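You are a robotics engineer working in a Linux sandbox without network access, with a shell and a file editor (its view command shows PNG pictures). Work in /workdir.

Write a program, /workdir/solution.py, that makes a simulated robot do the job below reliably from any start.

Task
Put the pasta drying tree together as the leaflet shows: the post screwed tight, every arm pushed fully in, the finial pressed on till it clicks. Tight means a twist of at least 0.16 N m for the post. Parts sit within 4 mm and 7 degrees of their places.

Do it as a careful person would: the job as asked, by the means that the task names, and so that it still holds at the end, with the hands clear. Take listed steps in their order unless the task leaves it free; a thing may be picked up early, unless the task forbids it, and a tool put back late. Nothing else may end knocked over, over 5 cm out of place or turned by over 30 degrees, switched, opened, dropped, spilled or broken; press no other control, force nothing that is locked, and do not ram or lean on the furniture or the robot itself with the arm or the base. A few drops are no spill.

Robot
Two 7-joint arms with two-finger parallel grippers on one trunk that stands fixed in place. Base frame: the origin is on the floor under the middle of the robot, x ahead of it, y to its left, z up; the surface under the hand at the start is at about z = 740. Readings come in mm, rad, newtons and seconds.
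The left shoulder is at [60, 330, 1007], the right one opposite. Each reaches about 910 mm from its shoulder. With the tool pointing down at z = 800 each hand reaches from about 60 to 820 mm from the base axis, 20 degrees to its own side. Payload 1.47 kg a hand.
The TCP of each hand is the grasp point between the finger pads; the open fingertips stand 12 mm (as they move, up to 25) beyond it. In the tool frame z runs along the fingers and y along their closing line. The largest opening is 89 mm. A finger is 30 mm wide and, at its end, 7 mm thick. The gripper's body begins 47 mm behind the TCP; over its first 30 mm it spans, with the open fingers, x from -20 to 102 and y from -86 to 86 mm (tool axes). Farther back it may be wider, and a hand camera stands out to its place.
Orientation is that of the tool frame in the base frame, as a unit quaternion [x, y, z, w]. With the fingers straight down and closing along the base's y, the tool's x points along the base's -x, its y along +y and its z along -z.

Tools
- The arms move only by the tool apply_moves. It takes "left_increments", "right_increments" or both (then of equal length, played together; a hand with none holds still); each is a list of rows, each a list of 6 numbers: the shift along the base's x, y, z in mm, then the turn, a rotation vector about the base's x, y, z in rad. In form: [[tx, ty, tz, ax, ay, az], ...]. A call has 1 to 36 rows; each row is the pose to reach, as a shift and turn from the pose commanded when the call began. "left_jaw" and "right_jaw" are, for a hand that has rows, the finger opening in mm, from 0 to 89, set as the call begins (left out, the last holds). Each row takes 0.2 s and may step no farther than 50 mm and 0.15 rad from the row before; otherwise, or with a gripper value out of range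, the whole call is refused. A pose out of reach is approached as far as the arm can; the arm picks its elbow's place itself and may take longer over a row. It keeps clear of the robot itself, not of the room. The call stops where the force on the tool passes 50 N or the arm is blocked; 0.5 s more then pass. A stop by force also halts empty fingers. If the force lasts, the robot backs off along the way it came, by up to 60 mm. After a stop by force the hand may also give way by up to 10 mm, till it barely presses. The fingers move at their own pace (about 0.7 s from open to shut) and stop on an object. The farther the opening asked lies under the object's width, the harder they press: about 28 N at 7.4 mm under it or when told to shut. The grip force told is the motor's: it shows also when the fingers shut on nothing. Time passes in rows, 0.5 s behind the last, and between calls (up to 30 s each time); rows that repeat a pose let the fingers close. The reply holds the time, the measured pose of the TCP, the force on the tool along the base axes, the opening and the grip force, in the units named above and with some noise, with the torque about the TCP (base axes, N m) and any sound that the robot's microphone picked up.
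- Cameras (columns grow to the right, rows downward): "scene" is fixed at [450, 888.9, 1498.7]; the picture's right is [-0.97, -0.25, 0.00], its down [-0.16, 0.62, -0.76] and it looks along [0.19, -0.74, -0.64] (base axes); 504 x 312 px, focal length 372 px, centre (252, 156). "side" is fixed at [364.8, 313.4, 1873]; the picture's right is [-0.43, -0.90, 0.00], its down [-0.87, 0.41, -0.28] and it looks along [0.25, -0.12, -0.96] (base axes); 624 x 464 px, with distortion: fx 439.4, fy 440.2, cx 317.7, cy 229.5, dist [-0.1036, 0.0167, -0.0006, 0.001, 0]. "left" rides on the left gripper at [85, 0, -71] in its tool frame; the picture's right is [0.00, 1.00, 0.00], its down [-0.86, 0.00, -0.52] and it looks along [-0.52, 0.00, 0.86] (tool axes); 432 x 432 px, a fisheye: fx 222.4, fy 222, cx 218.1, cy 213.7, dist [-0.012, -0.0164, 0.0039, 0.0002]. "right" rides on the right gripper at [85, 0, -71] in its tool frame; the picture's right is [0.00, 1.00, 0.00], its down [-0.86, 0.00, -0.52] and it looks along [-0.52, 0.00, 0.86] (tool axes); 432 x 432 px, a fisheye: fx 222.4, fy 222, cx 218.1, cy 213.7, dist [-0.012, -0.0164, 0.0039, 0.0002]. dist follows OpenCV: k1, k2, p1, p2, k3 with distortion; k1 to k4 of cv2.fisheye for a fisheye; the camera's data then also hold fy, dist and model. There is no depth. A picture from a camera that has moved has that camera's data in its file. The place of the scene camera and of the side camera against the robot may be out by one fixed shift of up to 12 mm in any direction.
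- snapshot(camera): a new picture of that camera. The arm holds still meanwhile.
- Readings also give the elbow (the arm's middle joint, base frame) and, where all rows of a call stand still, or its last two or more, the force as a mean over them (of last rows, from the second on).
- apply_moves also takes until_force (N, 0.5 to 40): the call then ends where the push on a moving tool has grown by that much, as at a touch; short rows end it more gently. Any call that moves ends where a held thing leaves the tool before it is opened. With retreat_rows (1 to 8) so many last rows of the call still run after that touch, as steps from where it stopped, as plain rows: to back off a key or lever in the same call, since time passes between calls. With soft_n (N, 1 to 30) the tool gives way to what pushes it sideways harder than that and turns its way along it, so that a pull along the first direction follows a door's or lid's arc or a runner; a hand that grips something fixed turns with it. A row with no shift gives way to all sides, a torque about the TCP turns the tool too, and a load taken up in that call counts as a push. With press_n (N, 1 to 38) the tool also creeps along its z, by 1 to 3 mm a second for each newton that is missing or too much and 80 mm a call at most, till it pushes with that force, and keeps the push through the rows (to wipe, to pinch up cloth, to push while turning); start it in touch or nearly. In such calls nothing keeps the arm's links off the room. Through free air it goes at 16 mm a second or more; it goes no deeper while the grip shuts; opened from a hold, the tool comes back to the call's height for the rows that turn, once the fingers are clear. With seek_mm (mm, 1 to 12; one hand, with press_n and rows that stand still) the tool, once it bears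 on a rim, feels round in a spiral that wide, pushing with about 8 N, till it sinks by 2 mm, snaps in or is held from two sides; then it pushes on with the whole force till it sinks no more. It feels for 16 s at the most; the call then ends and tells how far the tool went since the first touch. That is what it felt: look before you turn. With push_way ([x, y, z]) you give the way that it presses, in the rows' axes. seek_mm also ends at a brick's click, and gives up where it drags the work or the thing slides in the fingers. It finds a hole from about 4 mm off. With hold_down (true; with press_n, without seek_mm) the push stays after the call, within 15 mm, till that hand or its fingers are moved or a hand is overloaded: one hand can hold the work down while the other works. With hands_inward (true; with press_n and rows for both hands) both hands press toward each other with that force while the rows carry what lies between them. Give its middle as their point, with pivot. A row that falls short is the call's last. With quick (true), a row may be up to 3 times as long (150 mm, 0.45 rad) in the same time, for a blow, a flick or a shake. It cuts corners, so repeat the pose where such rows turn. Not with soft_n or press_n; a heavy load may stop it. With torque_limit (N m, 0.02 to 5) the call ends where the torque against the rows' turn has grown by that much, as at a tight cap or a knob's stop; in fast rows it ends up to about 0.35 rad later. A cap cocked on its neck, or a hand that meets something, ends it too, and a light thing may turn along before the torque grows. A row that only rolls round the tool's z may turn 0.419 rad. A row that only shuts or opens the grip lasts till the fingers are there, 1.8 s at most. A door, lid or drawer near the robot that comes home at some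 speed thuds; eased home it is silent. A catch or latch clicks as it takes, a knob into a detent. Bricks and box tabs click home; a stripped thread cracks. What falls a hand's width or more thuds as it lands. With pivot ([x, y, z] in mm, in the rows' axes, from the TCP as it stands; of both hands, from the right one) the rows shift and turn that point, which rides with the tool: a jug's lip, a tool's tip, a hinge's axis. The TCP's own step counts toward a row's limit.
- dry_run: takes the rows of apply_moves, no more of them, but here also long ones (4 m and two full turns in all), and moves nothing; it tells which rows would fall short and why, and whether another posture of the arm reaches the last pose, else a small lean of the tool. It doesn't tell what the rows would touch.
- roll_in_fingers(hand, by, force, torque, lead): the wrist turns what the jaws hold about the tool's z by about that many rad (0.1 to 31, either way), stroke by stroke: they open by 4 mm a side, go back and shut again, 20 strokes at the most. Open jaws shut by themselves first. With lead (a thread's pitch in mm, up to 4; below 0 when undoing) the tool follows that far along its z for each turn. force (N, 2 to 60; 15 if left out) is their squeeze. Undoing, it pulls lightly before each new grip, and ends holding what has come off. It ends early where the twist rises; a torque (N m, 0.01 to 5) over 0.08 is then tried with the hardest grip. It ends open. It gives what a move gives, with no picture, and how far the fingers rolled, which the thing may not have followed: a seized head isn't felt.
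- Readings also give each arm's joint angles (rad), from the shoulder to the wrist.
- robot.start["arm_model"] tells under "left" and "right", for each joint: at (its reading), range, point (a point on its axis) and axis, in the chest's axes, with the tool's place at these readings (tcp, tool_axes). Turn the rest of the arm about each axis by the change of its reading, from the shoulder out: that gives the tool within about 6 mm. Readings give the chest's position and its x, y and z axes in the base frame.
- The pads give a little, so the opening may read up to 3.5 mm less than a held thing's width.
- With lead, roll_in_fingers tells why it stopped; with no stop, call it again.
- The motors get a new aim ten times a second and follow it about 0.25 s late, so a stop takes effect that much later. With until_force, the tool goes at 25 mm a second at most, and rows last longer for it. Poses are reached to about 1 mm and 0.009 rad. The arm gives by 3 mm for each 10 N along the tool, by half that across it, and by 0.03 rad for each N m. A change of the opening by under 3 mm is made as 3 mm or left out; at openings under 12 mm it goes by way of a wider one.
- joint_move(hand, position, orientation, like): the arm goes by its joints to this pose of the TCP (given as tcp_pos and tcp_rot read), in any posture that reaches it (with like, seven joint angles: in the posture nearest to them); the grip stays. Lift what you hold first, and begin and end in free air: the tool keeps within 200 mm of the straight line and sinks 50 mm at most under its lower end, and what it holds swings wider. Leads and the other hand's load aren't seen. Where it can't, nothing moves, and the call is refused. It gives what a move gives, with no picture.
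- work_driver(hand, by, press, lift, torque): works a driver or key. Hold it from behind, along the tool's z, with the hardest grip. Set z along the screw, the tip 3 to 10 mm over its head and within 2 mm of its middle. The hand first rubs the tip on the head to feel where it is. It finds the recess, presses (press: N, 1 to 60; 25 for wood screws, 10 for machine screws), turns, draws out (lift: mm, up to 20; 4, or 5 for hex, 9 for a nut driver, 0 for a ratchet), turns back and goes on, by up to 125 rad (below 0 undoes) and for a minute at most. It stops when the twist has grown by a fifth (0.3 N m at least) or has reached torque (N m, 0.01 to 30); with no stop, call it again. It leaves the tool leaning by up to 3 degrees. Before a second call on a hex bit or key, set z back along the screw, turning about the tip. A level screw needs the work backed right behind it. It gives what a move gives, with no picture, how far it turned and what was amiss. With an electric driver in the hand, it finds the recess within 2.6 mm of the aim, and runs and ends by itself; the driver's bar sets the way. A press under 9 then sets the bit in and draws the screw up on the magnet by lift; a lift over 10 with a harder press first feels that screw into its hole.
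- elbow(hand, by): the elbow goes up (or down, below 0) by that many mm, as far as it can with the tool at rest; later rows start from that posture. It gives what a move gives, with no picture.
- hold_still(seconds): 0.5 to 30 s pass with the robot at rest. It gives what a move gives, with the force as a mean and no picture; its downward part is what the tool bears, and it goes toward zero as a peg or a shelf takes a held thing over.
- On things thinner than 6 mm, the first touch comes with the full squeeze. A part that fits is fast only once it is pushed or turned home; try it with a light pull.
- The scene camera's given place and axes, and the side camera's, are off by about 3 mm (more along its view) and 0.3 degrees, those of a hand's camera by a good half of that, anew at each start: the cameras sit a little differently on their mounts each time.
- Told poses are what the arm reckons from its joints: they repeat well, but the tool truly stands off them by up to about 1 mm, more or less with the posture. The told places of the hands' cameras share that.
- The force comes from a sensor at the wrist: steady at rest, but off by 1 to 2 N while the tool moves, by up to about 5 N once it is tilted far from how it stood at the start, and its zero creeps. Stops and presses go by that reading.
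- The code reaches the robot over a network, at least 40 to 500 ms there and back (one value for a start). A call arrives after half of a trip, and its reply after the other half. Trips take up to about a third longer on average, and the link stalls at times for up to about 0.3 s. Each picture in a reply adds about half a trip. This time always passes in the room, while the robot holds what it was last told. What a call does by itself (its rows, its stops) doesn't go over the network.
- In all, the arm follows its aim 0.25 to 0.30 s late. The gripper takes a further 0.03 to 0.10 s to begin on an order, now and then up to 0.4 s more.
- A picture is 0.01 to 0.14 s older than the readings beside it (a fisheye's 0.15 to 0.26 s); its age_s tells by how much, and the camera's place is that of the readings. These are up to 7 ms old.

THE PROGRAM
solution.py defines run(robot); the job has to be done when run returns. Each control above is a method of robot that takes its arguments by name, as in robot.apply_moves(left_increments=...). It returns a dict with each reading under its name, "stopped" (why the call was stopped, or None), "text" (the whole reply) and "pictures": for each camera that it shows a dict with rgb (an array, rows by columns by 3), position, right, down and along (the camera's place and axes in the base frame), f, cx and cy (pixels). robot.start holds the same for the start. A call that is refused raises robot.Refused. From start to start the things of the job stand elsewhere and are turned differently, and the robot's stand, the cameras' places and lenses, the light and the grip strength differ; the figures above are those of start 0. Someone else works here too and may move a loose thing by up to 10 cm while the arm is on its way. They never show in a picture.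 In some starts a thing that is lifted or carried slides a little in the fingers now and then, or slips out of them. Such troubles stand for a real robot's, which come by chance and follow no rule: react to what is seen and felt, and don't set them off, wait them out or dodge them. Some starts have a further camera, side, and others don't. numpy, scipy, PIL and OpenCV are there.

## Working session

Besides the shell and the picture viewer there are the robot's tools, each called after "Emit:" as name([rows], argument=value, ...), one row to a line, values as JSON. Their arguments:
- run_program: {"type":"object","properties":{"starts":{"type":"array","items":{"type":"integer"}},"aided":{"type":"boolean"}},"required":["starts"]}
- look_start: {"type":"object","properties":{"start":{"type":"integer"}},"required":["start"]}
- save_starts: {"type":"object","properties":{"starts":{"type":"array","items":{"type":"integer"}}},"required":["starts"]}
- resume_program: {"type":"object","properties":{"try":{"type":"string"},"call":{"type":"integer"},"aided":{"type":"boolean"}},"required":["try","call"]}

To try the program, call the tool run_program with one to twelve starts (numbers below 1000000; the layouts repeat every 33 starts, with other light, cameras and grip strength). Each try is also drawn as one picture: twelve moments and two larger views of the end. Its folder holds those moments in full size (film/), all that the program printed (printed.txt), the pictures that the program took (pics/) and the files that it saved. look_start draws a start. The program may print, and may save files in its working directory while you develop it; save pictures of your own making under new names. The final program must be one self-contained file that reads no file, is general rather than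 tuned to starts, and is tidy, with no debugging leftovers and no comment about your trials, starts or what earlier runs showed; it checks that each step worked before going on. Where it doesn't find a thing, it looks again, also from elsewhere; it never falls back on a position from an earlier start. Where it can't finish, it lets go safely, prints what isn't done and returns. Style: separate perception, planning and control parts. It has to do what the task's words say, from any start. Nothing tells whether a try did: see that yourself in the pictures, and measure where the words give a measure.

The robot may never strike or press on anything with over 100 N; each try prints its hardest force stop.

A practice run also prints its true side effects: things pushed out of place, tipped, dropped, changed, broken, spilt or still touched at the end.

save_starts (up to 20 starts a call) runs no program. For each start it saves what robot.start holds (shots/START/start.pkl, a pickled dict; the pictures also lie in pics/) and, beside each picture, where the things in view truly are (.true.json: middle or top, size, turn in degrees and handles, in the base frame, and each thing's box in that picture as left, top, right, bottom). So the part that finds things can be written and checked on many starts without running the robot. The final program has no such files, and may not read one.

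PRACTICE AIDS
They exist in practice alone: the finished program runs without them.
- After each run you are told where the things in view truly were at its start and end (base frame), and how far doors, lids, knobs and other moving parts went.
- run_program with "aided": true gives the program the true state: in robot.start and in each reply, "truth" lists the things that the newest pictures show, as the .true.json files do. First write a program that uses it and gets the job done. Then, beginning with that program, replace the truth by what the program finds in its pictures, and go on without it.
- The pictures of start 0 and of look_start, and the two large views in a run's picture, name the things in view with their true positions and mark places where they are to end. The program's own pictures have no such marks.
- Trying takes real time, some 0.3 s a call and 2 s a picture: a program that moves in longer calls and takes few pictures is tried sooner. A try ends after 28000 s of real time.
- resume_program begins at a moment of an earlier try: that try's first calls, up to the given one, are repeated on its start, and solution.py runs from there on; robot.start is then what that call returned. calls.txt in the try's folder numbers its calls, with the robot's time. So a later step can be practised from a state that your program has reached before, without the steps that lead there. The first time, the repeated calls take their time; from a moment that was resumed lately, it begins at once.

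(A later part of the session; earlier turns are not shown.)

```bash
cd /workdir && wc -l src/*.py && cat src/a_model.py
```

```text
   349 src/a_model.py
   710 src/b_perception.py
   549 src/c_planning.py
   171 src/d_control.py
   703 src/e_task.py
  2482 total
"""Assemble a wooden pasta drying tree with a two-armed robot.

The program has five parts: the model of the kit and the gripper, perception,
planning, control, and the job itself. Lengths are in mm, angles in rad, and
places in the robot's base frame unless a name says otherwise.
"""
import copy
import heapq
import itertools
from collections import Counter
from dataclasses import dataclass, replace
from functools import partial

import cv2
import numpy as np
from scipy.spatial.distance import cdist
from scipy.spatial.transform import Rotation

# =============================================================================
# Model: geometry helpers, the kit and the gripper
# =============================================================================

X, Y, UP = np.eye(3)
SIDES = ("left", "right")


class Setback(Exception):
    """A step did not work out; it may be tried again."""


class Refusal(Setback):
    """The robot would not do what was asked, and has not moved."""


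class Slip(Setback):
    """A part has left the fingers, its foot being at this place."""

    def __init__(self, part, place):
        super().__init__(f"the {part.shape.name} slipped out of the fingers")
        self.part, self.place = part, place


def unit(vector):
    vector = np.asarray(vector, float)
    return vector / (np.linalg.norm(vector, axis=-1, keepdims=True) + 1e-12)


def length(vector):
    return np.linalg.norm(vector, axis=-1)


def wrap(angle):
    return (angle + np.pi) % (2 * np.pi) - np.pi


def ramp(value, low, high):
    return np.clip((value - low) / (high - low), 0.0, 1.0)


def level(heading):
    """The horizontal unit vector with this heading."""
    return np.stack([np.cos(heading), np.sin(heading), np.zeros_like(heading)], -1)


def heading_of(vector):
    return np.arctan2(vector[..., 1], vector[..., 0])


def at_height(point, z):
    return np.array([point[0], point[1], z])


def turn(vector):
    return Rotation.from_rotvec(vector).as_matrix()


def turn_vector(rotation):
    return Rotation.from_matrix(rotation).as_rotvec()


def turn_onto(start, goal):
    """The shortest rotation that takes one direction to another."""
    normal = np.cross(start, goal)
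    return turn(unit(normal) * np.arctan2(length(normal), start @ goal))


def frame(z, y):
    """The rotation with this z axis and a y axis as near to y as may be."""
    x, z = np.broadcast_arrays(unit(np.cross(y, z)), unit(z))
    return np.stack([x, np.cross(z, x), z], -1)


def pointing(heading, tilt):
    """A hand that leans from straight down toward its camera's heading (or away, below 0)."""
    return frame(level(heading) * np.sin(tilt) - UP * np.cos(tilt), level(heading - np.pi / 2))


@dataclass(frozen=True, eq=False)
class Pose:
    """Where a turned part is: the middle of its foot and the direction of its axis."""
    foot: np.ndarray
    axis: np.ndarray

    def point(self, along):
        return self.foot + np.multiply.outer(along, self.axis)

    def moved(self, rotation, shift):
        return Pose(rotation @ self.foot + shift, rotation @ self.axis)

    def seen_from(self, rotation, origin):
        return Pose(rotation.T @ (self.foot - origin), rotation.T @ self.axis)

    def shifted(self, shift):
        return Pose(self.foot + shift, self.axis)

    def turned(self, vector, along):
        """The pose after a turn about a point of the axis."""
        axis = turn(vector) @ self.axis
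        return Pose(self.point(along) - along * axis, axis)

    def reversed(self, span):
        return Pose(self.point(span), -self.axis)

    @property
    def upright(self):
        return self.axis[2] > 0.9

    @property
    def rotation(self):
        return frame(self.axis, Y if self.upright else UP)


class Shape:
    """A turned part, made of convex pieces that are each a list of (height, radius)."""

    def __init__(self, name, colour, *pieces, body=None):
        self.name, self.colour = name, colour
        self.pieces = [np.array(piece, float) for piece in pieces]
        self.length, self.radius = np.vstack(self.pieces).max(0)
        self.body = body or self.length     # the length that looks the same end for end

    def radius_at(self, along):
        return np.max([np.interp(along, *piece.T, left=0, right=0) for piece in self.pieces], 0)

    def clouds(self, pose):
        """For each piece, points whose convex hull it is."""
        angles = np.linspace(0, 2 * np.pi, 96 if self.radius > 50 else 48, endpoint=False)
        ring = level(angles) @ turn_onto(UP if pose.axis[2] > 0 else -UP, pose.axis).T
        return [np.vstack([pose.point(along) + radius * ring for along, radius in piece])
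                for piece in self.pieces]


TABLE = 740.0
BASE = Shape("base", "pale", [(4, 95), (16.5, 95), (26, 87)])
POST = Shape("post", "pale", [(0, 21), (16, 21), (22, 18)], [(22, 18), (88, 18)],
             [(88, 18), (94, 21), (110, 21)], [(110, 11), (131, 11), (134, 8)], body=110)
HEAD = Shape("head", "dark", [(0, 21), (162, 21)], [(162, 5), (172, 5)], body=162)
FINIAL = Shape("finial", "pale", [(0, 15), (3.5, 15), (8, 11.5)], [(8, 11.5), (12, 11.5)],
               [(12, 11.5), (17, 14.6), (21, 15.8), (24, 16), (27, 15.5), (30, 13.8), (33, 10.6), (36, 4)])
DOWEL = Shape("arm", "pale", [(0, 4.5), (1.5, 6), (158.5, 6), (160, 4.5)])
FITTED_DOWEL = Shape("arm", "pale", [(30, 6), (158.5, 6), (160, 4.5)])      # what stands out of the head

BASE_TOP = TABLE + 26
SHOULDER = BASE_TOP + 110            # of the screwed-in post; the head stands on it
HEAD_TOP = SHOULDER + 162
THREAD_TURNS, THREAD_LENGTH = 4, 5.0
STUD_LENGTH, TENON_LENGTH, PEG_LENGTH = 12.0, 24.0, 10.0
HOLE_HEIGHTS = 35.5 + 16.0 * np.arange(8)           # over the head's foot
HOLE_ANGLES = np.radians(135.0) * np.arange(8)      # from the lowest hole
HOLE_RADIUS, HOLE_DEPTH = 6.5, 30.0
ARM_START = HEAD.radius - HOLE_DEPTH                # inner end of a fitted arm, from the axis
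ARM_DROOP = 0.033                                   # of a fitted arm, by the play in its hole
REST_HEIGHT = TABLE + 20                            # of an arm's axis on its rest
LEAFLET_WIDTH, LEAFLET_HEIGHT, LEAFLET_LEAN = 420.0, 265.0, 134.0

# How each part can rest: the height of its middle and whether it lies. The usual way comes first.
# From the third on, the part rests on the base or, if it is an arm, on other arms.
RESTING = {
    BASE: [(TABLE + 13, False)],
    HEAD: [(TABLE + 86, False), (TABLE + 21, True), (BASE_TOP + 21, True)],
    POST: [(TABLE + 21, True), (TABLE + 67, False), (BASE_TOP + 21, True)],
    DOWEL: [(REST_HEIGHT, True), (TABLE + 6, True), (BASE_TOP + 6, True)],
    FINIAL: [(TABLE + 18, False), (TABLE + 16, True), (BASE_TOP + 18, False), (BASE_TOP + 16, True)],
}

FINGER_WIDTH, FINGER_THICKNESS = 30.0, 7.0
CAMERA_IN_TOOL = np.array([85.0, 0.0, -71.0])
CAMERA_TILT = np.radians(31)         # of a hand whose camera looks straight down


def fingertip(opening):
    """How far the fingertips stand beyond the TCP; they swing on links as they shut."""
    return np.sqrt(55.0 ** 2 - (opening / 2 - 9) ** 2) - 30.0


def finger_balls(opening):
    """Balls (x, y, z, radius) in the tool frame that cover the fingers and their links."""
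    y, z = opening / 2, fingertip(opening)
    one = [(x, y + 3.5, z - 3.5, 3.5) for x in (-12, -4, 4, 12)]
    one += [(x, y + 6, z - back, 6) for x in (-9.5, 0, 9.5) for back in (13, 23, 33)]
    one += [(0, y + 14, z - 46, 14), (0, y + 26, z - 61, 16), (0, y / 2 + 36, z / 2 - 76, 18)]
    return np.vstack([one, np.multiply(one, (1, -1, 1, 1))])


BODY_BALLS = np.array([(0, y, -64, 22) for y in (-36, -12, 12, 36)]
                      + [(0, -24, -102, 40), (0, 24, -102, 40), (0, 0, -145, 48)], float)
CAMERA_BALLS = np.array([(86, 0, -78, 23), (66, 0, -106, 14), (48, 0, -124, 14)], float)


def hand_balls(opening):
    return np.vstack([finger_balls(opening), BODY_BALLS, CAMERA_BALLS])


def part_balls(shape, pose):
    along = np.linspace(shape.radius, shape.length - shape.radius, int(shape.length / shape.radius / 1.5) + 1)
    return np.column_stack([pose.point(along), np.full(len(along), 1.2 * shape.radius)])


def place_balls(balls, rotation, position):
    """Balls of the tool frame in the base frame; the poses may be stacked."""
    centres = balls[:, :3] @ np.swapaxes(rotation, -1, -2) + position[..., None, :]
    return np.concatenate([centres, np.broadcast_to(balls[:, 3:], centres.shape[:-1] + (1,))], -1)


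@dataclass(frozen=True, eq=False)
class Solid:
    """A box (three half sizes) or a cylinder about its z (radius, half length), with the room it needs."""
    centre: np.ndarray
    rotation: np.ndarray
    half: tuple
    room: float

    def gap(self, balls):
        local = (balls[..., :3] - self.centre) @ self.rotation
        if len(self.half) == 2:
            local = np.stack([length(local[..., :2]), local[..., 2]], -1)
        over = np.abs(local) - self.half
        return length(np.maximum(over, 0)) + np.minimum(over.max(-1), 0) - balls[..., 3] - self.room


@dataclass(eq=False)
class Part:
    shape: Shape
    pose: Pose = None               # None while its place is not known
    state: str = "loose"            # or "held", or "fitted"
    hole: int = None                # of a fitted arm
    astray: bool = False            # whether it may rest in an unusual way
    doubted: bool = False           # whether a close look has failed to find it at its place

    def lose(self):
        self.state, self.pose, self.hole, self.astray = "loose", None, None, True

    @property
    def middle(self):
        return self.pose.point(self.shape.length / 2)

    def clouds(self):
        return (self.shape if self.hole is None else FITTED_DOWEL).clouds(self.pose)

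    def solids(self, room):
        return [Solid(self.pose.point((piece[0, 0] + piece[-1, 0]) / 2), self.pose.rotation,
                      (piece[:, 1].max(), (piece[-1, 0] - piece[0, 0]) / 2), room)
                for piece in self.shape.pieces]


class World:
    """What is known of the table and the things on it."""

    def __init__(self):
        self.front, self.wall, self.slope = 300.0, 950.0, 0.0
        self.leaflet = None
        self.base, self.post, self.head, self.finial = (Part(shape) for shape in (BASE, POST, HEAD, FINIAL))
        self.arms = [Part(DOWEL) for _ in HOLE_HEIGHTS]
        self.slots = []             # poses of arms on the rests, also of those taken since
        self.hole_heading = None    # of the lowest hole in the fitted head
        self.mirages = []           # (shape, middle) of finds that a close look has not borne out

    @property
    def kit(self):
        return [self.base, self.head, self.post, *self.arms, self.finial]

    def parts(self, *states):
        return [part for part in self.kit if part.state in states and part.pose is not None]

    def tree(self):
        return [self.base] + self.parts("fitted")

    def fitted_arms(self):
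        return [arm for arm in self.arms if arm.state == "fitted"]

    def loose_top(self):
        """The height over which a hand passes anything loose, wherever that has been put."""
        return TABLE + (185 if self.head.state == "loose" else 75)

    def on_axis(self, z):
        return at_height(self.base.pose.foot, z)

    def arm_pose(self, hole, heading=None):
        """The pose of an arm that is fully in this hole, as the head stands or while the hole has this heading."""
        heading = self.hole_heading + HOLE_ANGLES[hole] if heading is None else heading
        return Pose(self.on_axis(SHOULDER + HOLE_HEIGHTS[hole]) + ARM_START * level(heading), level(heading))

    def place_tree(self, middle):
        """Put the base here, and with it all that is fitted to it."""
        self.base.pose = Pose(at_height(middle, TABLE), UP)
        for part, z in ((self.post, BASE_TOP), (self.head, SHOULDER), (self.finial, HEAD_TOP)):
            if part.state == "fitted":
                part.pose = Pose(self.on_axis(z), UP)
        self.turn_head(self.hole_heading)

    def catch(self, part, place):
        """A part that slips out right over its pin is taken to be on it, until a look or a touch tells otherwise."""
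        due = [other for other in (self.post, self.head, self.finial) if other.state != "fitted"][:1]
        if part in due and self.base.pose is not None and length((place - self.base.pose.foot)[:2]) < 8:
            part.state = "fitted"
            self.place_tree(self.base.pose.foot)

    def turn_head(self, hole_heading):
        self.hole_heading = hole_heading
        for arm in self.fitted_arms():
            seat = self.arm_pose(arm.hole)
            arm.pose = Pose(seat.foot, unit(seat.axis - ARM_DROOP * UP))

    def inside_table(self, spots):
        """How far spots are from the table's front edge and from the wall."""
        x = spots[..., 0] - self.slope * spots[..., 1]
        return np.minimum(x - self.front, self.wall - x)

    def rests(self):
        solids = []
        for slot in self.slots:
            rotation, middle = frame(UP, np.cross(UP, slot.axis)), slot.point(DOWEL.length / 2)
            solids.append(Solid(at_height(middle, TABLE), rotation, (56, 24, 5), 0.5))
            solids += [Solid(at_height(middle + side * slot.axis, TABLE), rotation, (7, 24, 21), 1.5)
                       for side in (-56, 56)]
        return solids

    def furniture(self):
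        solids = [Solid(np.array([self.wall + 500, 0, TABLE]), turn(-np.arctan(self.slope) * UP),
                        (500, 2000, 2000), 25)]
        if self.leaflet is not None:
            edge, heading = self.leaflet
            rise = LEAFLET_LEAN * level(heading) + LEAFLET_HEIGHT * UP
            rotation = frame(rise, level(heading + np.pi / 2))
            solids.append(Solid(edge + rise / 2 + 50 * rotation[:, 0], rotation,
                                (50, LEAFLET_WIDTH / 2, length(rise) / 2), 10))
        return solids
```

```bash
cd /workdir && sed -n 1,420p src/b_perception.py
```

```text
# =============================================================================
# Perception
# =============================================================================

class View:
    """One picture: its projection, its colour classes, and what is hidden in it."""

    def __init__(self, picture, mount_error=0.0):
        left, _, right = np.linalg.svd(np.array([picture[key] for key in ("right", "down", "along")], float))
        self.axes = left @ right
        self.position = np.array(picture["position"], float) + mount_error
        self.focal = np.array([picture["f"], picture.get("fy", picture["f"])])
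        self.centre = np.array([picture["cx"], picture["cy"]]) - 0.5
        self.fisheye = picture.get("model") == "fisheye"
        self.dist = np.array(picture.get("dist", np.zeros(5)), float)
        rgb = picture["rgb"].astype(np.float32) + 2
        self.clear = np.ones(rgb.shape[:2], np.float32)
        if self.fisheye:
            rows, columns = np.indices(self.clear.shape)
            self.clear[np.hypot(columns - self.centre[0], rows - self.centre[1]) > 1.1 * self.focal[0]] = 0
        self.maps = self.colour_maps(rgb)

    @staticmethod
    def colour_maps(rgb):
        """Colour measures relative to the table, which is the greenest large thing in view."""
        smooth = cv2.GaussianBlur(rgb, (0, 0), 0.7)
        tint = np.log(smooth[..., ::2] / smooth[..., 1:2])
        lit = (smooth[..., 1] > 35) & (smooth.max(-1) < 250)
        tints, greens = tint[lit][::5], smooth[lit][::5, 1]
        like = tints.sum(1) <= np.percentile(tints.sum(1), 15)
        for _ in range(4):
            table = np.median(tints[like], 0)
            distance = length(tints - table)
            like = distance <= max(0.08, distance.min())
        table_green = np.median(greens[like])
        red, blue = np.moveaxis(tint - table, -1, 0)
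        light = np.log(smooth[..., 1] / table_green)
        warm = red - blue
        dark = ramp(warm, 0.4, 0.6) * ramp(light, -0.3, -0.6) * ramp(red, 0.25, 0.4)
        ground = ramp(warm, 0.28, 0.14) * ramp(red, 0.13, 0.07)
        maps = {
            "pale": ramp(warm, 0.14, 0.28) * ramp(red, 0.07, 0.15) * ramp(light, -1.3, -0.9) * (1 - dark),
            "dark": dark,
            "around pale": ground,
            "around dark": 1 - dark,
            "table": ground * ramp(blue, 0.16, 0.09),
            "white": ramp(light, 0.15, 0.35) * ramp(warm, 0.2, 0.1) * ramp(red, 0.02, 0.08),
            "pale edge": (rgb[..., 0] - rgb[..., 2] * np.exp(table[0] - table[1])) / table_green,
            "dark edge": (rgb[..., 0] * np.exp(-table[0]) - 1.8 * rgb[..., 1]) / table_green,
            "gloom": -rgb.mean(-1) / table_green,
            "shade": -np.log(rgb.mean(-1) + 4),
        }
        return {name: image.astype(np.float32) for name, image in maps.items()}

    def project(self, points):
        x, y, z = np.moveaxis((points - self.position) @ self.axes.T, -1, 0)
        k = self.dist
        if self.fisheye:
            off = np.hypot(x, y) + 1e-9
            angle = np.minimum(np.arctan2(off, z), 1.5)
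            a2 = angle * angle
            scale = angle * (1 + a2 * (k[0] + a2 * (k[1] + a2 * (k[2] + a2 * k[3])))) / off
            x, y = x * scale, y * scale
        else:
            x, y = x / np.maximum(z, 1), y / np.maximum(z, 1)
            r2 = np.minimum(x * x + y * y, 1.5)
            scale = 1 + r2 * (k[0] + r2 * (k[1] + r2 * k[4]))
            x, y = (x * scale + 2 * k[2] * x * y + k[3] * (r2 + 2 * x * x),
                    y * scale + 2 * k[3] * x * y + k[2] * (r2 + 2 * y * y))
        return np.stack([x, y], -1) * self.focal + self.centre

    def read(self, name, pixels):
        """A colour measure at these pixels, and whether each of them is in sight."""
        flat = pixels.reshape(-1, 2).astype(np.float32)
        grid = np.resize(flat, (len(flat) // 1024 + 1, 1024, 2))
        value, clear = (cv2.remap(image, grid, None, cv2.INTER_LINEAR).ravel()[:len(flat)]
                        for image in (self.maps[name], self.clear))
        return value.reshape(pixels.shape[:-1]), clear.reshape(pixels.shape[:-1]) > 0.99

    def pixel_size(self, points):
        return length(points - self.position) / self.focal[0]

    def hide_balls(self, balls):
        distances = length(balls[:, :3] - self.position)
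        ahead = (balls[:, :3] - self.position) @ self.axes[2] > 0
        for ball, distance in zip(balls[ahead], distances[ahead]):
            if distance > ball[3]:
                radius = self.focal[0] * np.arcsin(ball[3] / distance) + 2
                cv2.circle(self.clear, tuple(int(v) for v in self.project(ball[:3])), int(radius), 0, -1)

    def masked(self, layers):
        """The same view with more of it hidden. layers: (convex piece, whether to hide it), from back to front."""
        clear = np.ones_like(self.clear)
        for cloud, hide in layers:
            if ((cloud - self.position) @ self.axes[2]).max() > 0:
                loop = np.round(self.project(self.outline(cloud))).astype(np.int32)
                cv2.fillPoly(clear, [loop], float(not hide))
                if hide:
                    cv2.polylines(clear, [loop], True, 0, 2)
        view = copy.copy(self)
        view.clear = self.clear * clear
        return view

    def outline(self, cloud):
        """Points on the contour of a convex piece, in order and about three pixels apart."""
        rays = unit(cloud - self.position)
        middle = unit(rays.mean(0))
        local = rays @ frame(middle, self.axes[1])
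        flat = local[:, :2] / np.maximum(local[:, 2:], 0.05)
        hull = cv2.convexHull(flat.astype(np.float32), returnPoints=False)[:, 0]
        hull = np.append(hull, hull[0])
        run = np.append(0, np.cumsum(length(np.diff(rays[hull], axis=0)))) * self.focal[0]
        stops = np.linspace(0, run[-1], max(24, int(run[-1] / 3)), endpoint=False)
        return np.column_stack([np.interp(stops, run, column) for column in cloud[hull].T])

    def normals(self, loop):
        """The pixels of a closed contour and its outward normals in the picture."""
        pixels = self.project(loop)
        along = unit(np.roll(pixels, -1, 0) - np.roll(pixels, 1, 0))
        normals = along[:, ::-1] * (1, -1)
        return pixels, normals * np.sign(np.sum(normals * (pixels - pixels.mean(0))))

    def contour(self, clouds):
        """Points and normals of the common contour of several convex pieces."""
        loops = [self.outline(cloud) for cloud in clouds]
        polygons = [self.project(loop).astype(np.float32) for loop in loops]
        points, normals = [], []
        for index, loop in enumerate(loops):
            pixels, outward = self.normals(loop)
            free = [all(cv2.pointPolygonTest(polygon, tuple(pixel), False) < 0
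                        for other, polygon in enumerate(polygons) if other != index)
                    for pixel in pixels + 1.5 * outward]
            points.append(loop[free])
            normals.append(outward[free])
        return np.vstack(points), np.vstack(normals)

    def edges(self, name, points, normals, reach, least):
        """How far along each normal a measure drops; whether it does; whether that is in sight."""
        steps = np.arange(-reach - 2.5, reach + 2.6, 0.5)
        pixels = self.project(points)
        along = normals[:, None, ::-1] * (1, -1)
        line = pixels[:, None] + steps[:, None] * normals[:, None]
        value, clear = self.read(name, np.stack([line - along, line, line + along]))
        value, clear = value.mean(0), clear.all(0)
        drop = value[:, 3:-7] - value[:, 7:-3]
        usable = clear[:, :-10] & clear[:, 5:-5] & clear[:, 10:]
        best = np.argmax(drop * usable * np.exp(-0.5 * (steps[5:-5] / reach) ** 2), 1)
        rows = np.arange(len(points))
        window = best[:, None] + np.arange(11)
        slope = np.maximum(-np.diff(value[rows[:, None], window]), 0) ** 2 + 1e-12
        offsets = (slope * (steps[window[:, 1:]] - 0.25)).sum(1) / slope.sum(1)
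        in_sight = usable[:, usable.shape[1] // 2]
        return offsets, in_sight & usable[rows, best] & (drop[rows, best] > least), in_sight


def freedom(shifts=(), turns=()):
    """The ways in which a fit may move a thing: vectors as long as the spread expected."""
    return np.array([np.append(v, np.zeros(3)) for v in shifts] + [np.append(np.zeros(3), v) for v in turns])


def align(views, contour, pivot, ways, measure, least=0.06, reaches=(7, 4, 2.5, 2.5), swell=0.7):
    """Move a contour onto the edges in the views; blur may swell or shrink it by some pixels.

    contour(view, rotation, shift) gives its points and normals after a rigid move.
    Returns the move, and the share of the contour in sight that then lies on edges.
    """
    amounts = np.zeros(len(ways) + 1)

    def move():
        step = amounts[:-1] @ ways
        rotation = turn(step[3:])
        return rotation, pivot + step[:3] - rotation @ pivot

    for reach in reaches:
        slopes, errors, in_sight = [], [], 0
        for view in views:
            points, normals = contour(view, *move())
            offsets, found, seen = view.edges(measure, points, normals, reach, least)
            in_sight += seen.sum()
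            points, normals = points[found], normals[found]
            drift = ways[:, None, :3] + np.cross(ways[:, None, 3:], points - pivot)
            flow = (view.project(points + 1e-3 * drift) - view.project(points)) / 1e-3
            slopes.append(np.column_stack([(flow * normals).sum(-1).T, np.full(len(points), swell)]))
            errors.append(offsets[found] - swell * amounts[-1])
        slopes, errors = np.vstack(slopes), np.concatenate(errors)
        step = np.zeros(len(amounts))
        for scale in np.geomspace(reach, max(0.5, reach / 6), 8):
            weights = 0.5 / (1 + ((errors - slopes @ step) / scale) ** 2) ** 2
            step = np.linalg.solve(slopes.T * weights @ slopes + np.eye(len(amounts)),
                                   slopes.T * weights @ errors - amounts)
        amounts += step
    agreeing = (np.abs(errors - slopes @ step) < 1.2).sum()
    return *move(), agreeing / in_sight if agreeing >= 10 else 0.0


def fit_part(views, shape, pose, ways, pivot=None, span=(-np.inf, np.inf)):
    """A part's pose refined on its outline within a span of its length, and the share that bears it out."""
    def contour(view, *move):
        moved = pose.moved(*move)
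        points, normals = view.contour(shape.clouds(moved))
        along = (points - moved.foot) @ moved.axis
        within = (along > span[0]) & (along < span[1])
        return points[within], normals[within]

    pivot = pose.point(shape.length / 2) if pivot is None else pivot
    reach = np.clip(7 / min(view.pixel_size(pivot) for view in views), 7, 14)
    rotation, shift, share = align(views, contour, pivot, ways, shape.colour + " edge",
                                   reaches=(reach, 0.6 * reach, 3.5, 2.5, 2.5))
    return pose.moved(rotation, shift), share


def right_way_round(views, shape, pose):
    """How clearly a lying part's pin shows at its top and not at its foot, from -1 to 1."""
    if pose.upright or shape.body == shape.length:
        return 0.0
    out = np.linspace(3, shape.length - shape.body - 2, 6)
    points, votes = pose.point(np.array([shape.body + out, -out])), []
    for view in views:
        view = view.masked((cloud, True) for cloud in shape.clouds(pose)[:-1])
        colour, seen = view.read(shape.colour, view.project(points))
        votes.append(((2 * colour - 1) * seen).sum(1) / (seen.sum(1) + 0.5) @ (0.5, -0.5))
    return np.mean(votes)


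def fit_resting(views, shape, pose):
    """Refine a part that keeps its height and its slope, trying it turned round too; gives a score of up to 2."""
    poses, fits = [pose], []
    if shape is FINIAL and not pose.upright:
        poses += [pose.turned(angle * UP, shape.length / 2) for angle in np.radians(np.arange(30, 360, 30))]
    elif shape is not DOWEL and not pose.upright:
        poses += [pose.reversed(span) for span in sorted({shape.body, shape.length})]
    for pose in poses:
        pose, share = fit_part(views, shape, pose, freedom([10 * X, 10 * Y], [] if pose.upright else [0.15 * UP]))
        fits.append((share + match(views, shape, pose.point(shape.length / 2)[None], pose.axis[None])[0], share, pose))
    return max(fits, key=lambda fit: fit[0] + 0.03 * (fit is fits[0]) + 0.2 * right_way_round(views, shape, fit[2]))


def fit_in_space(views, shape, pose):
    """Refine a part whose height and slope are in doubt from two views; gives the share that bears it out too."""
    fits, middle = [], pose.point(shape.length / 2)
    ray = middle - views[0].position
    slopes = [] if pose.upright else [0.1 * UP, 0.12 * unit(np.cross(UP, pose.axis))]
    for height in TABLE + shape.radius + np.arange(0, 40, 7) if slopes else [middle[2]]:
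        start = pose.shifted(ray * (height - middle[2]) / ray[2])
        fits.append(fit_part(views, shape, start, freedom(8 * np.eye(3), slopes)))
    pose, share = max(fits, key=lambda fit: fit[1])
    middle = pose.point(shape.length / 2)
    for height, lying in RESTING[shape]:
        off, slope = abs(middle[2] - height), abs(pose.axis[2])
        if lying != pose.upright and (off < 2.5 and slope < 0.04 if lying else off < 7):
            axis = level(heading_of(pose.axis)) if lying else UP
            pose = Pose(at_height(middle, height) - shape.length / 2 * axis, axis)
    return pose, share


def find_mount_error(pictures):
    """How far a hand's camera sits from its told place, in the tool frame, from the fingers' outline.

    pictures: (picture, tool rotation, tool position, opening) of an empty, wide open hand.
    """
    views, clouds = [], {}
    for picture, rotation, position, opening in pictures:
        view = View(picture)
        view.position, view.axes = rotation.T @ (view.position - position), view.axes @ rotation
        tip, inner = fingertip(opening) - 0.5, opening / 2 + 0.35       # the edges are rounded
        corners = np.array(list(itertools.product((-FINGER_WIDTH / 2, FINGER_WIDTH / 2),
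                                                  (inner, inner + FINGER_THICKNESS), (tip - 30, tip))))
        views.append(view)
        clouds[view] = [corners, corners * (1, -1, 1)]

    def contour(view, _, shift):
        points, normals = view.contour([cloud + shift for cloud in clouds[view]])
        keep = points[:, 2] - shift[2] > np.where(points[:, 0] - shift[0] < 0, -8, 6)
        return points[keep], normals[keep]

    _, shift, share = align(views, contour, np.zeros(3), freedom(3 * np.eye(3)), "gloom", 0.1,
                            reaches=(12, 8, 4, 2.5, 2.5), swell=0)
    return -shift, share


def match(views, shape, middles, axes):
    """How well the colours bear out a part at each of many poses: 1 at best."""
    slender = shape.length > 3 * shape.radius
    half = shape.length / 2
    stations = np.linspace(-half + 5, half - 5, 8) if slender else np.zeros(1)
    angles = np.linspace(0, np.pi, 5 if slender else 9)[1:-1]
    total, weight, most = 0.0, 1e-6, 0.0
    for view in views:
        sight = unit(middles - view.position)
        across = unit(np.cross(axes, sight))
        ahead, cap = np.cross(sight, across), np.cross(axes, across)
        cap *= np.sign((cap * ahead).sum(-1, keepdims=True))
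        rim, outward, depth = [], [], []
        for station, side in itertools.product(stations, (-1, 1)):
            radius = shape.radius_at(half + station)
            rim.append(middles + station * axes + side * radius * across)
            outward.append(side * across)
            depth.append(min(radius, 9))
        for angle, end in itertools.product(angles, (-1, 1)):
            radius = shape.radius_at(half + end * (half - 5))
            rim.append(middles + end * (half - 2) * axes
                       + radius * (np.cos(angle) * across + end * np.sin(angle) * cap))
            outward.append(np.cos(angle) * across + end * np.sin(angle) * ahead)
            depth.append(min(radius, 9))
        rim, outward = np.array(rim), np.array(outward)
        gap = 4 + 1.5 * view.pixel_size(middles)[:, None]
        inner, inner_seen = view.read(shape.colour, view.project(rim - np.array(depth)[:, None, None] * outward))
        outer, outer_seen = view.read("around " + shape.colour, view.project(rim + gap * outward))
        score = ((inner * inner_seen).sum(0) / (inner_seen.sum(0) + 0.3)
                 * (outer * outer_seen).sum(0) / (outer_seen.sum(0) + 0.3))
        seen = (inner_seen & outer_seen).mean(0)
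        total, weight, most = total + score * seen ** 2, weight + seen ** 2, np.maximum(most, seen)
    return total / weight * ramp(most, 0.2, 0.55)


def search(views, shape, spots, height, lying, count=1):
    """The best poses, with their scores, of a part whose middle is at this height over one of the spots."""
    middles = np.column_stack([spots, np.full(len(spots), height)])
    coloured = np.zeros(len(middles), bool)
    for view in views:
        value, seen = view.read(shape.colour, view.project(middles))
        coloured |= seen & (value > 0.5)
    headings = np.radians(np.arange(0, 180 if shape is DOWEL else 360, 6.0)) if lying else np.zeros(1)
    middles = middles[coloured]

    def scores(points, turns):
        return match(views, shape, points, level(turns) if lying else np.tile(UP, (len(points), 1)))

    found = []
    if len(middles):
        rough = np.array([scores(middles, np.full(len(middles), heading)) for heading in headings])
        best, best_heading = rough.max(0), headings[rough.argmax(0)]
        nudges = np.array(list(itertools.product((-3, -1.5, 0, 1.5, 3), (-3, -1.5, 0, 1.5, 3), (0,),
                                                 (-0.06, -0.03, 0, 0.03, 0.06) if lying else (0,))))
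        while len(found) < count + 2 and best.max() > 0.15:
            index = best.argmax()
            points, turns = middles[index] + nudges[:, :3], best_heading[index] + nudges[:, 3]
            fine = scores(points, turns)
            pick = np.argmax(fine - 0.002 * length(nudges))
            axis = level(turns[pick]) if lying else UP
            found.append((float(fine[pick]), Pose(points[pick] - shape.length / 2 * axis, axis)))
            offsets = middles - points[pick]
            along = np.clip(offsets @ axis, -shape.length / 2, shape.length / 2)
            best[length(offsets - along[:, None] * axis) < shape.radius + 8] = 0
    return sorted(found, key=lambda item: -item[0])[:count]


def grid(x_range, y_range, step):
    return np.stack(np.meshgrid(np.arange(*x_range, step), np.arange(*y_range, step), indexing="ij"), -1)


def spots_around(point, radius):
    return point[:2] + grid((-radius, radius + 1), (-radius, radius + 1), 5.0).reshape(-1, 2)


def find_parts(views, shape, spots, height, lying, count=1):
    """Poses of a part, best first, with a score; its middle is at this height over one of the spots."""
    fits = [fit_resting(views, shape, pose)
            for score, pose in search(views, shape, spots, height, lying, count) if score > 0.4]
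    return sorted([(score, pose) for score, share, pose in fits if share > 0.35], key=lambda item: -item[0])


def find_table_edges(views):
    """The table's front edge and the wall behind it, as x at y = 0, and their common slope dx/dy."""
    spots = grid((200, 1300), (-360, 361), 6.0)
    points = np.concatenate([spots, np.full(spots.shape[:2] + (1,), TABLE)], -1)
    votes = seen_by = 0
    for view in views:
        value, seen = view.read("table", view.project(points))
        votes, seen_by = votes + value * seen, seen_by + seen
    bare = cv2.blur((votes / np.maximum(seen_by, 1)).astype(np.float32), (1, 3)) > 0.45
    seen = cv2.erode((seen_by > 0).astype(np.uint8), np.ones((7, 1))) > 0
    rises = np.diff(bare.astype(int), axis=0) * seen[1:]
    edges = []
    for slope in np.linspace(-0.15, 0.15, 31):
        bins = np.round((spots[1:, :, 0] - 3 - slope * spots[1:, :, 1]) / 6).astype(int)
        counts = np.convolve(np.bincount(bins.ravel(), rises.ravel()), (0.7, 1, 0.7), "same")
        xs = 6.0 * np.arange(len(counts))
        front, back = np.argmax(counts * (xs < 600)), np.argmax(-counts * (xs > 750))
        edges.append((counts[front] - counts[back], xs[front], xs[back], slope))
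    return max(edges)[1:]


def find_leaflet(views):
    """The middle of the leaflet's lower front edge and the heading toward its back, or None."""
    spots = grid((550, 1000), (-600, 601), 6.0).reshape(-1, 2)
    middles = np.column_stack([spots, np.full(len(spots), TABLE)])
    half, lean = LEAFLET_WIDTH / 2, LEAFLET_LEAN / LEAFLET_HEIGHT
    across = np.linspace(-half + 12, half - 12, 13)
    sheet = np.array([(lean * z, y, z) for y in across for z in (10, 30)])
    before = np.array([(-12, y, 0) for y in across])
    beside = np.array([(lean * 8, y, 8) for y in (-half - 14, half + 14)])

    def whiteness(points):
        readings = [view.read("white", view.project(points)) for view in views]
        return sum(value * seen for value, seen in readings) / (sum(seen for _, seen in readings) + 0.05)

    middles = middles[(whiteness(middles + (5, 0, 10)) > 0.4) & (whiteness(middles - 15 * X) < 0.6)]
    best = (0.3, None)
    for heading in np.radians(np.arange(-25, 25.1, 1.5)) if len(middles) else ():
        on, front, ends = (whiteness(middles[:, None] + probes @ turn(heading * UP).T).mean(1)
                           for probes in (sheet, before, beside))
        score = on * (1 - front) * (1 - 0.9 * ends)
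        if score.max() > best[0]:
            best = (score.max(), (middles[score.argmax()], heading))
    return best[1]


def head_surface(pose, angles, heights):
    """Points on the upright head, and the surface's normals there."""
    normals = level(angles) @ turn_onto(UP, pose.axis).T
    return pose.point(heights) + HEAD.radius * normals, normals


def find_hole_pattern(view, pose):
    """The heading of the head's lowest hole, and how far it stands out from the other headings."""
    step = np.radians(2.5)
    angles, heights = np.meshgrid(np.arange(144) * step, np.arange(18.0, 160.0))
    points, normals = head_surface(pose, angles, heights)
    shade, seen = view.read("shade", view.project(points))
```

```bash
cd /workdir && sed -n 420,710p src/b_perception.py
```

```text
    shade, seen = view.read("shade", view.project(points))
    seen &= (unit(view.position - points) * normals).sum(-1) > 0.25
    shade = np.ma.array(shade, mask=~seen)
    # The grain runs lengthwise, so each line of the surface is measured against its own trend.
    shade -= np.ma.median(shade, 0)
    trend = np.ma.median(shade, 1)
    rows = ~np.ma.getmaskarray(trend)
    if rows.sum() < 30:
        return 0.0, 0.0
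    shade -= np.polyval(np.polyfit(heights[rows, 0], trend[rows], 2), heights)
    marked = ramp(np.abs(shade.filled(0)), 0.1, 0.3) - 0.35 * seen
    mouths = np.zeros(angles.shape)
    for height, angle in zip(HOLE_HEIGHTS, HOLE_ANGLES):
        mouths += np.hypot(heights - height, HEAD.radius * wrap(angles - angle)) < HOLE_RADIUS
    scores = np.array([(marked * np.roll(mouths, index, 1)).sum() for index in range(144)])
    best = scores.argmax()
    others = scores[np.abs(wrap((np.arange(144) - best) * step)) > 0.5]
    return best * step, (scores[best] - max(others.max(), 0)) / (mouths.sum() / 8)


def fit_hole(view, pose, hole, heading):
    """A hole's heading, how much higher it looks than it should, and the share of its upper edge that shows."""
    around = np.linspace(0, 2 * np.pi, 48, endpoint=False)
    mouth, _ = head_surface(pose, heading + np.arcsin(HOLE_RADIUS * np.cos(around) / HEAD.radius),
                            HOLE_HEIGHTS[hole] + HOLE_RADIUS * np.sin(around))
    upper, pivot = np.sin(around) > 0.1, pose.point(HOLE_HEIGHTS[hole])

    def fit(rise):
        def contour(view, rotation, shift):
            loop = mouth @ rotation.T + shift + rise * UP
            return loop[upper], view.normals(loop)[1][upper]

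        rotation, shift, share = align([view], contour, pivot, freedom([2 * UP], [0.15 * pose.axis]),
                                       "shade", 0.08, swell=0.3)
        return heading + turn_vector(rotation) @ pose.axis, rise + (rotation @ pivot + shift - pivot)[2], share

    return max(map(fit, (0, 4, -3)), key=lambda found: found[2])


def find_arm_pattern(views, world):
    """The heading of the head's lowest hole from the arms fitted so far, and how well each arm shows."""
    headings = np.radians(np.arange(0, 360, 1.5))
    scores = []
    for arm in world.fitted_arms():
        outward = level(headings + HOLE_ANGLES[arm.hole])
        middles = world.on_axis(arm.pose.foot[2]) + (ARM_START + DOWEL.length / 2) * outward
        scores.append(match(views, DOWEL, middles, outward))
    best = np.argmax(np.mean(scores, 0) - 0.04 * np.abs(wrap(headings - world.hole_heading)))
    return headings[best], np.array(scores)[:, best]


class Eyes:
    """Takes pictures, and keeps what is known of the world true to them."""

    def __init__(self, robot, hands, world):
        self.robot, self.hands, self.world = robot, hands, world

    def hand_view(self, hand, picture=None):
        view = View(picture or hand.picture(), hand.rotation @ hand.mount_error)
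        own = np.vstack([finger_balls(hand.opening), BODY_BALLS])
        view.hide_balls(np.vstack([place_balls(own, hand.rotation, hand.position), hand.other.balls()]))
        return view

    def fixed_view(self, camera):
        view = View(self.robot.snapshot(camera=camera)["pictures"][camera])
        view.hide_balls(np.vstack([hand.balls() for hand in self.hands]))
        return view

    def apart(self, views, part):
        """The views with the known parts hidden that would be taken for this one or stand before it."""
        world = self.world
        for hand in self.hands:
            if hand.part:
                hand.part.pose = hand.held_pose

        def layers(view):
            before = part.pose is None
            for other in sorted(world.parts("loose", "fitted", "held"), key=lambda other: (
                    other.state == "held", other is not world.base,
                    -length((other.middle - view.position)[:2]).round(1), other.middle[2])):
                in_the_way = before and other is not world.base
                hide = other is not part and (in_the_way or other.shape.colour == part.shape.colour)
                before |= other is part
                yield from ((cloud, hide) for cloud in other.clouds())

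        return [view.masked(layers(view)) for view in views]

    def learn_room(self):
        """From the lookouts: how the hands' cameras sit, and where the table and the leaflet are."""
        start, views = self.robot.start, []
        for hand in self.hands:
            picture = hand.picture()
            shots = [(picture, hand.rotation, hand.position, hand.opening)]
            if hand.side in start["pictures"]:
                shots.append((start["pictures"][hand.side],
                              Rotation.from_quat(start[hand.side + "_tcp_rot"]).as_matrix(),
                              np.array(start[hand.side + "_tcp_pos"]), start[hand.side + "_gripper_width"]))
            error, share = find_mount_error(shots)
            if share > 0.3:
                hand.mount_error = error
            views.append(self.hand_view(hand, picture))
        self.world.front, self.world.wall, self.world.slope = find_table_edges(views)
        self.world.leaflet = find_leaflet(views)
        return views

    def colours(self, views, part):
        """How much of a part's colour shows at those points of its axis that are in sight."""
        points = part.pose.point(np.linspace(0.1, 0.9, 12) * part.shape.length)
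        readings = [view.read(part.shape.colour, view.project(points)) for view in self.apart(views, part)]
        return np.concatenate([colour[seen] for colour, seen in readings])

    def shows(self, view, part):
        """Whether enough of a part's outline is in sight to measure it."""
        view = self.apart([view], part)[0]
        return view.edges(part.shape.colour + " edge", *view.contour(part.clouds()), 7, 0)[2].mean() > 0.25

    def is_gone(self, views, part):
        colours = self.colours(views, part)
        return len(colours) > 3 and colours.mean() < 0.5

    def confirm(self, views):
        """Forget the places of parts that are seen not to be there."""
        world = self.world
        for part in world.parts("loose"):
            score = match(self.apart(views, part), part.shape, part.middle[None], part.pose.axis[None])[0]
            if part.doubted and part.astray:
                world.mirages.append((part.shape, part.middle))
            if part.doubted or (score < 0.45 and self.is_gone(views, part)):
                part.pose, part.doubted = None, False
        head = world.head
        if head.astray and head in world.tree() and not world.fitted_arms() and self.is_gone(views, head):
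            head.lose()
            world.turn_head(None)
        if world.base.pose is None:
            for part in world.parts("fitted"):
                part.pose = None

    def search(self, views):
        """Look for the parts whose places are not known; tells whether all are known then."""
        world = self.world
        spots = grid((250, 1200), (-640, 641), 5.0).reshape(-1, 2)
        spots = spots[world.inside_table(spots) > 0]
        if world.leaflet is not None:
            edge, heading = world.leaflet
            local = (spots - edge[:2]) @ turn(heading * UP)[:2, :2]
            spots = spots[(local[:, 0] < 0) | (np.abs(local[:, 1]) > LEAFLET_WIDTH / 2 + 40)]
        for shape in RESTING:
            lost = [part for part in world.kit if part.shape is shape and part.pose is None and part.state == "loose"]
            astray = any(part.astray for part in lost)
            for pose in self.sightings(self.apart(views, lost[0]), shape, spots, len(lost), astray) if lost else ():
                if lost and self.is_vacant(shape, pose):
                    part = lost.pop()
                    part.astray = astray
                    self.note(part, pose)
        return all(part.pose is not None for part in world.kit)

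    def sightings(self, views, shape, spots, count, astray):
        """Likely poses of parts of one shape, best first. Places that have misled before count for less."""
        world, found = self.world, []
        for rank, way in enumerate(RESTING[shape] if astray else RESTING[shape][:1]):
            if rank > 1 and shape is not DOWEL:
                if world.base.pose is None:
                    break
                spots = spots[length(spots - world.base.middle[:2]) < BASE.radius]
            for score, pose in find_parts(views, shape, spots, *way, count + astray):
                misled = sum(other is shape and length(middle - pose.point(shape.length / 2)) < 40
                             for other, middle in world.mirages)
                found.append((score - 0.05 * rank - 0.3 * misled, pose))
        return [pose for score, pose in sorted(found, key=lambda item: -item[0]) if score > 1.15]

    def is_vacant(self, shape, pose):
        middle = pose.point(shape.length / 2)
        ball = np.append(middle, min(shape.radius, 12))
        return all(solid.gap(ball) > (-10 if other.shape is BASE else -4)
                   and (other.shape is not shape or length((other.middle - middle)[:2]) > 15)
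                   for other in self.world.parts("loose", "fitted") for solid in other.solids(0))

    def note(self, part, pose):
        world = self.world
        part.pose = pose
        if part is world.base:
            world.place_tree(pose.foot)
        elif part.shape is DOWEL and not part.astray:
            world.slots = [slot for slot in world.slots
                           if length(slot.point(DOWEL.length / 2) - part.middle) > 20] + [pose]

    def find_near(self, view, part, radius):
        """Measure a loose part at or around its last place; tells whether it was found."""
        views, shape = self.apart([view], part), part.shape
        score, share, pose = fit_resting(views, shape, part.pose)
        if share < 0.85:
            found = find_parts(views, shape, spots_around(part.middle, radius), part.middle[2], not part.pose.upright)
            if found and found[0][0] > score + 0.05:
                score, pose = found[0]
            if score < 1.1 and share < 0.7:
                return False
        self.note(part, pose.reversed(shape.length) if shape is DOWEL and pose.axis @ part.pose.axis < 0 else pose)
        return True

    def follow(self, view, part):
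        """Measure a loose part from close by, and see whether others in view have been moved."""
        if self.shows(view, part) and not self.find_near(view, part, 20):
            part.doubted = True
            raise Setback(f"the {part.shape.name} is not where it was")
        for other in self.world.parts("loose"):
            if other is not part and other.shape is not DOWEL and length(other.middle - view.position) < 420:
                if self.is_gone([view], other):
                    self.find_near(view, other, 120)

    def triangulate(self, views, part):
        """Measure how a part has come to rest."""
        starts = [part.pose] if self.find_near(views[0], part, 35) else []
        views, shape = self.apart(views, part), part.shape
        for way in RESTING[shape][:2] if shape is not DOWEL else ():
            starts += [pose for _, pose in find_parts(views, shape, spots_around(part.middle, 45), *way)]
        fits = [fit_in_space(views, shape, start) for start in starts]
        pose, share = max(fits, key=lambda fit: fit[1] + 0.03 * (fit is fits[0]), default=(None, 0.0))
        if share > 0.5:
            part.pose = pose

    def measure_slide(self, hand, view):
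        """See whether a part that is held upright has slid down between the pads by more than a little."""
        before, start, fits = hand.in_hand, hand.held_pose, []
        for guess in (0, 6, 12, 18):
            hand.in_hand = before.shifted(-guess * before.axis)
            pose, share = fit_part(self.apart([view], hand.part), hand.part.shape, hand.held_pose,
                                   freedom([(4 if guess else 0.5) * start.axis, 0.5 * hand.rotation[:, 1]]))
            fits.append((share - 0.1 * (guess > 0), (start.foot - pose.foot) @ start.axis))
        share, slide = max(fits)
        hand.in_hand = before.shifted(-slide * before.axis) if share > 0.35 and slide > 3.5 else before

    def measure_held(self, hand, view, touched=False):
        """Measure how a part sits between the pads. A touch has told how far it has slid along its axis."""
        part, (x, y, z), axis = hand.part, hand.rotation.T, hand.held_pose.axis
        if part.shape is not DOWEL:
            self.measure_slide(hand, view)
        # Of a slim part, one picture cannot tell a slide along its axis from a sag.
        across, pitch = (2.5, 0.04) if part.shape is not DOWEL else (1.0, 0.06) if touched else (0.3, 0.006)
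        ways = freedom([(0.3 if touched else 2.5) * axis, 0.4 * y, across * np.cross(axis, y)],
                       [pitch * y, 0.005 * x, 0.005 * z])
        pose, share = fit_part(self.apart([view], part), part.shape, hand.held_pose, ways, hand.position,
                               (-1, 30 if part.shape is DOWEL else np.inf))
        if share > 0.5:
            hand.in_hand = pose.seen_from(hand.rotation, hand.position)

    def measure_head(self, view, ways, above=-1.0):
        """Measure where the fitted head stands, from its outline above this height."""
        head = self.world.head
        pose, share = fit_part(self.apart([view], head), HEAD, head.pose, freedom(ways), span=(above, np.inf))
        if share > 0.45:
            self.world.place_tree(pose.foot)
        elif self.is_gone([view], head):
            self.world.base.doubted = True
            raise Setback("the head is not where it was")

    def measure_holes(self, view):
        """Find which way the holes of the bare head face; tells whether that was clear."""
        heading, margin = find_hole_pattern(self.apart([view], self.world.head)[0], self.world.head.pose)
        if margin > 0.4:
            self.world.turn_head(heading)
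        return margin > 0.4

    def measure_hole(self, view, hole):
        """Measure which way a hole faces; returns how much higher it looks than it should."""
        world = self.world
        heading, rise, share = fit_hole(self.apart([view], world.head)[0], world.head.pose, hole,
                                        world.hole_heading + HOLE_ANGLES[hole])
        if share < 0.5:
            if not world.fitted_arms():
                world.turn_head(None)
            raise Setback("the next hole is not where it should be")
        world.turn_head(heading - HOLE_ANGLES[hole])
        return rise

    def measure_arms(self, views):
        """Find which way the fitted arms point."""
        heading, scores = find_arm_pattern(views, self.world)
        if scores.mean() > 0.2:
            self.world.turn_head(heading)

    def protrusion(self, views, arm):
        """Measure a fitted arm; returns how far it stands out more than it should, or None if it is not there."""
        ways = freedom([8 * arm.pose.axis, 0.5 * np.cross(UP, arm.pose.axis)], [0.04 * UP])
        pose, share = fit_part(self.apart(views, arm), DOWEL, arm.pose, ways, arm.pose.foot, (HOLE_DEPTH, np.inf))
        if share < 0.4:
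            return None if self.is_gone(views, arm) else 0.0
        protrusion = (pose.foot - arm.pose.foot) @ arm.pose.axis
        self.world.turn_head(heading_of(pose.axis) - HOLE_ANGLES[arm.hole])
        return protrusion
```

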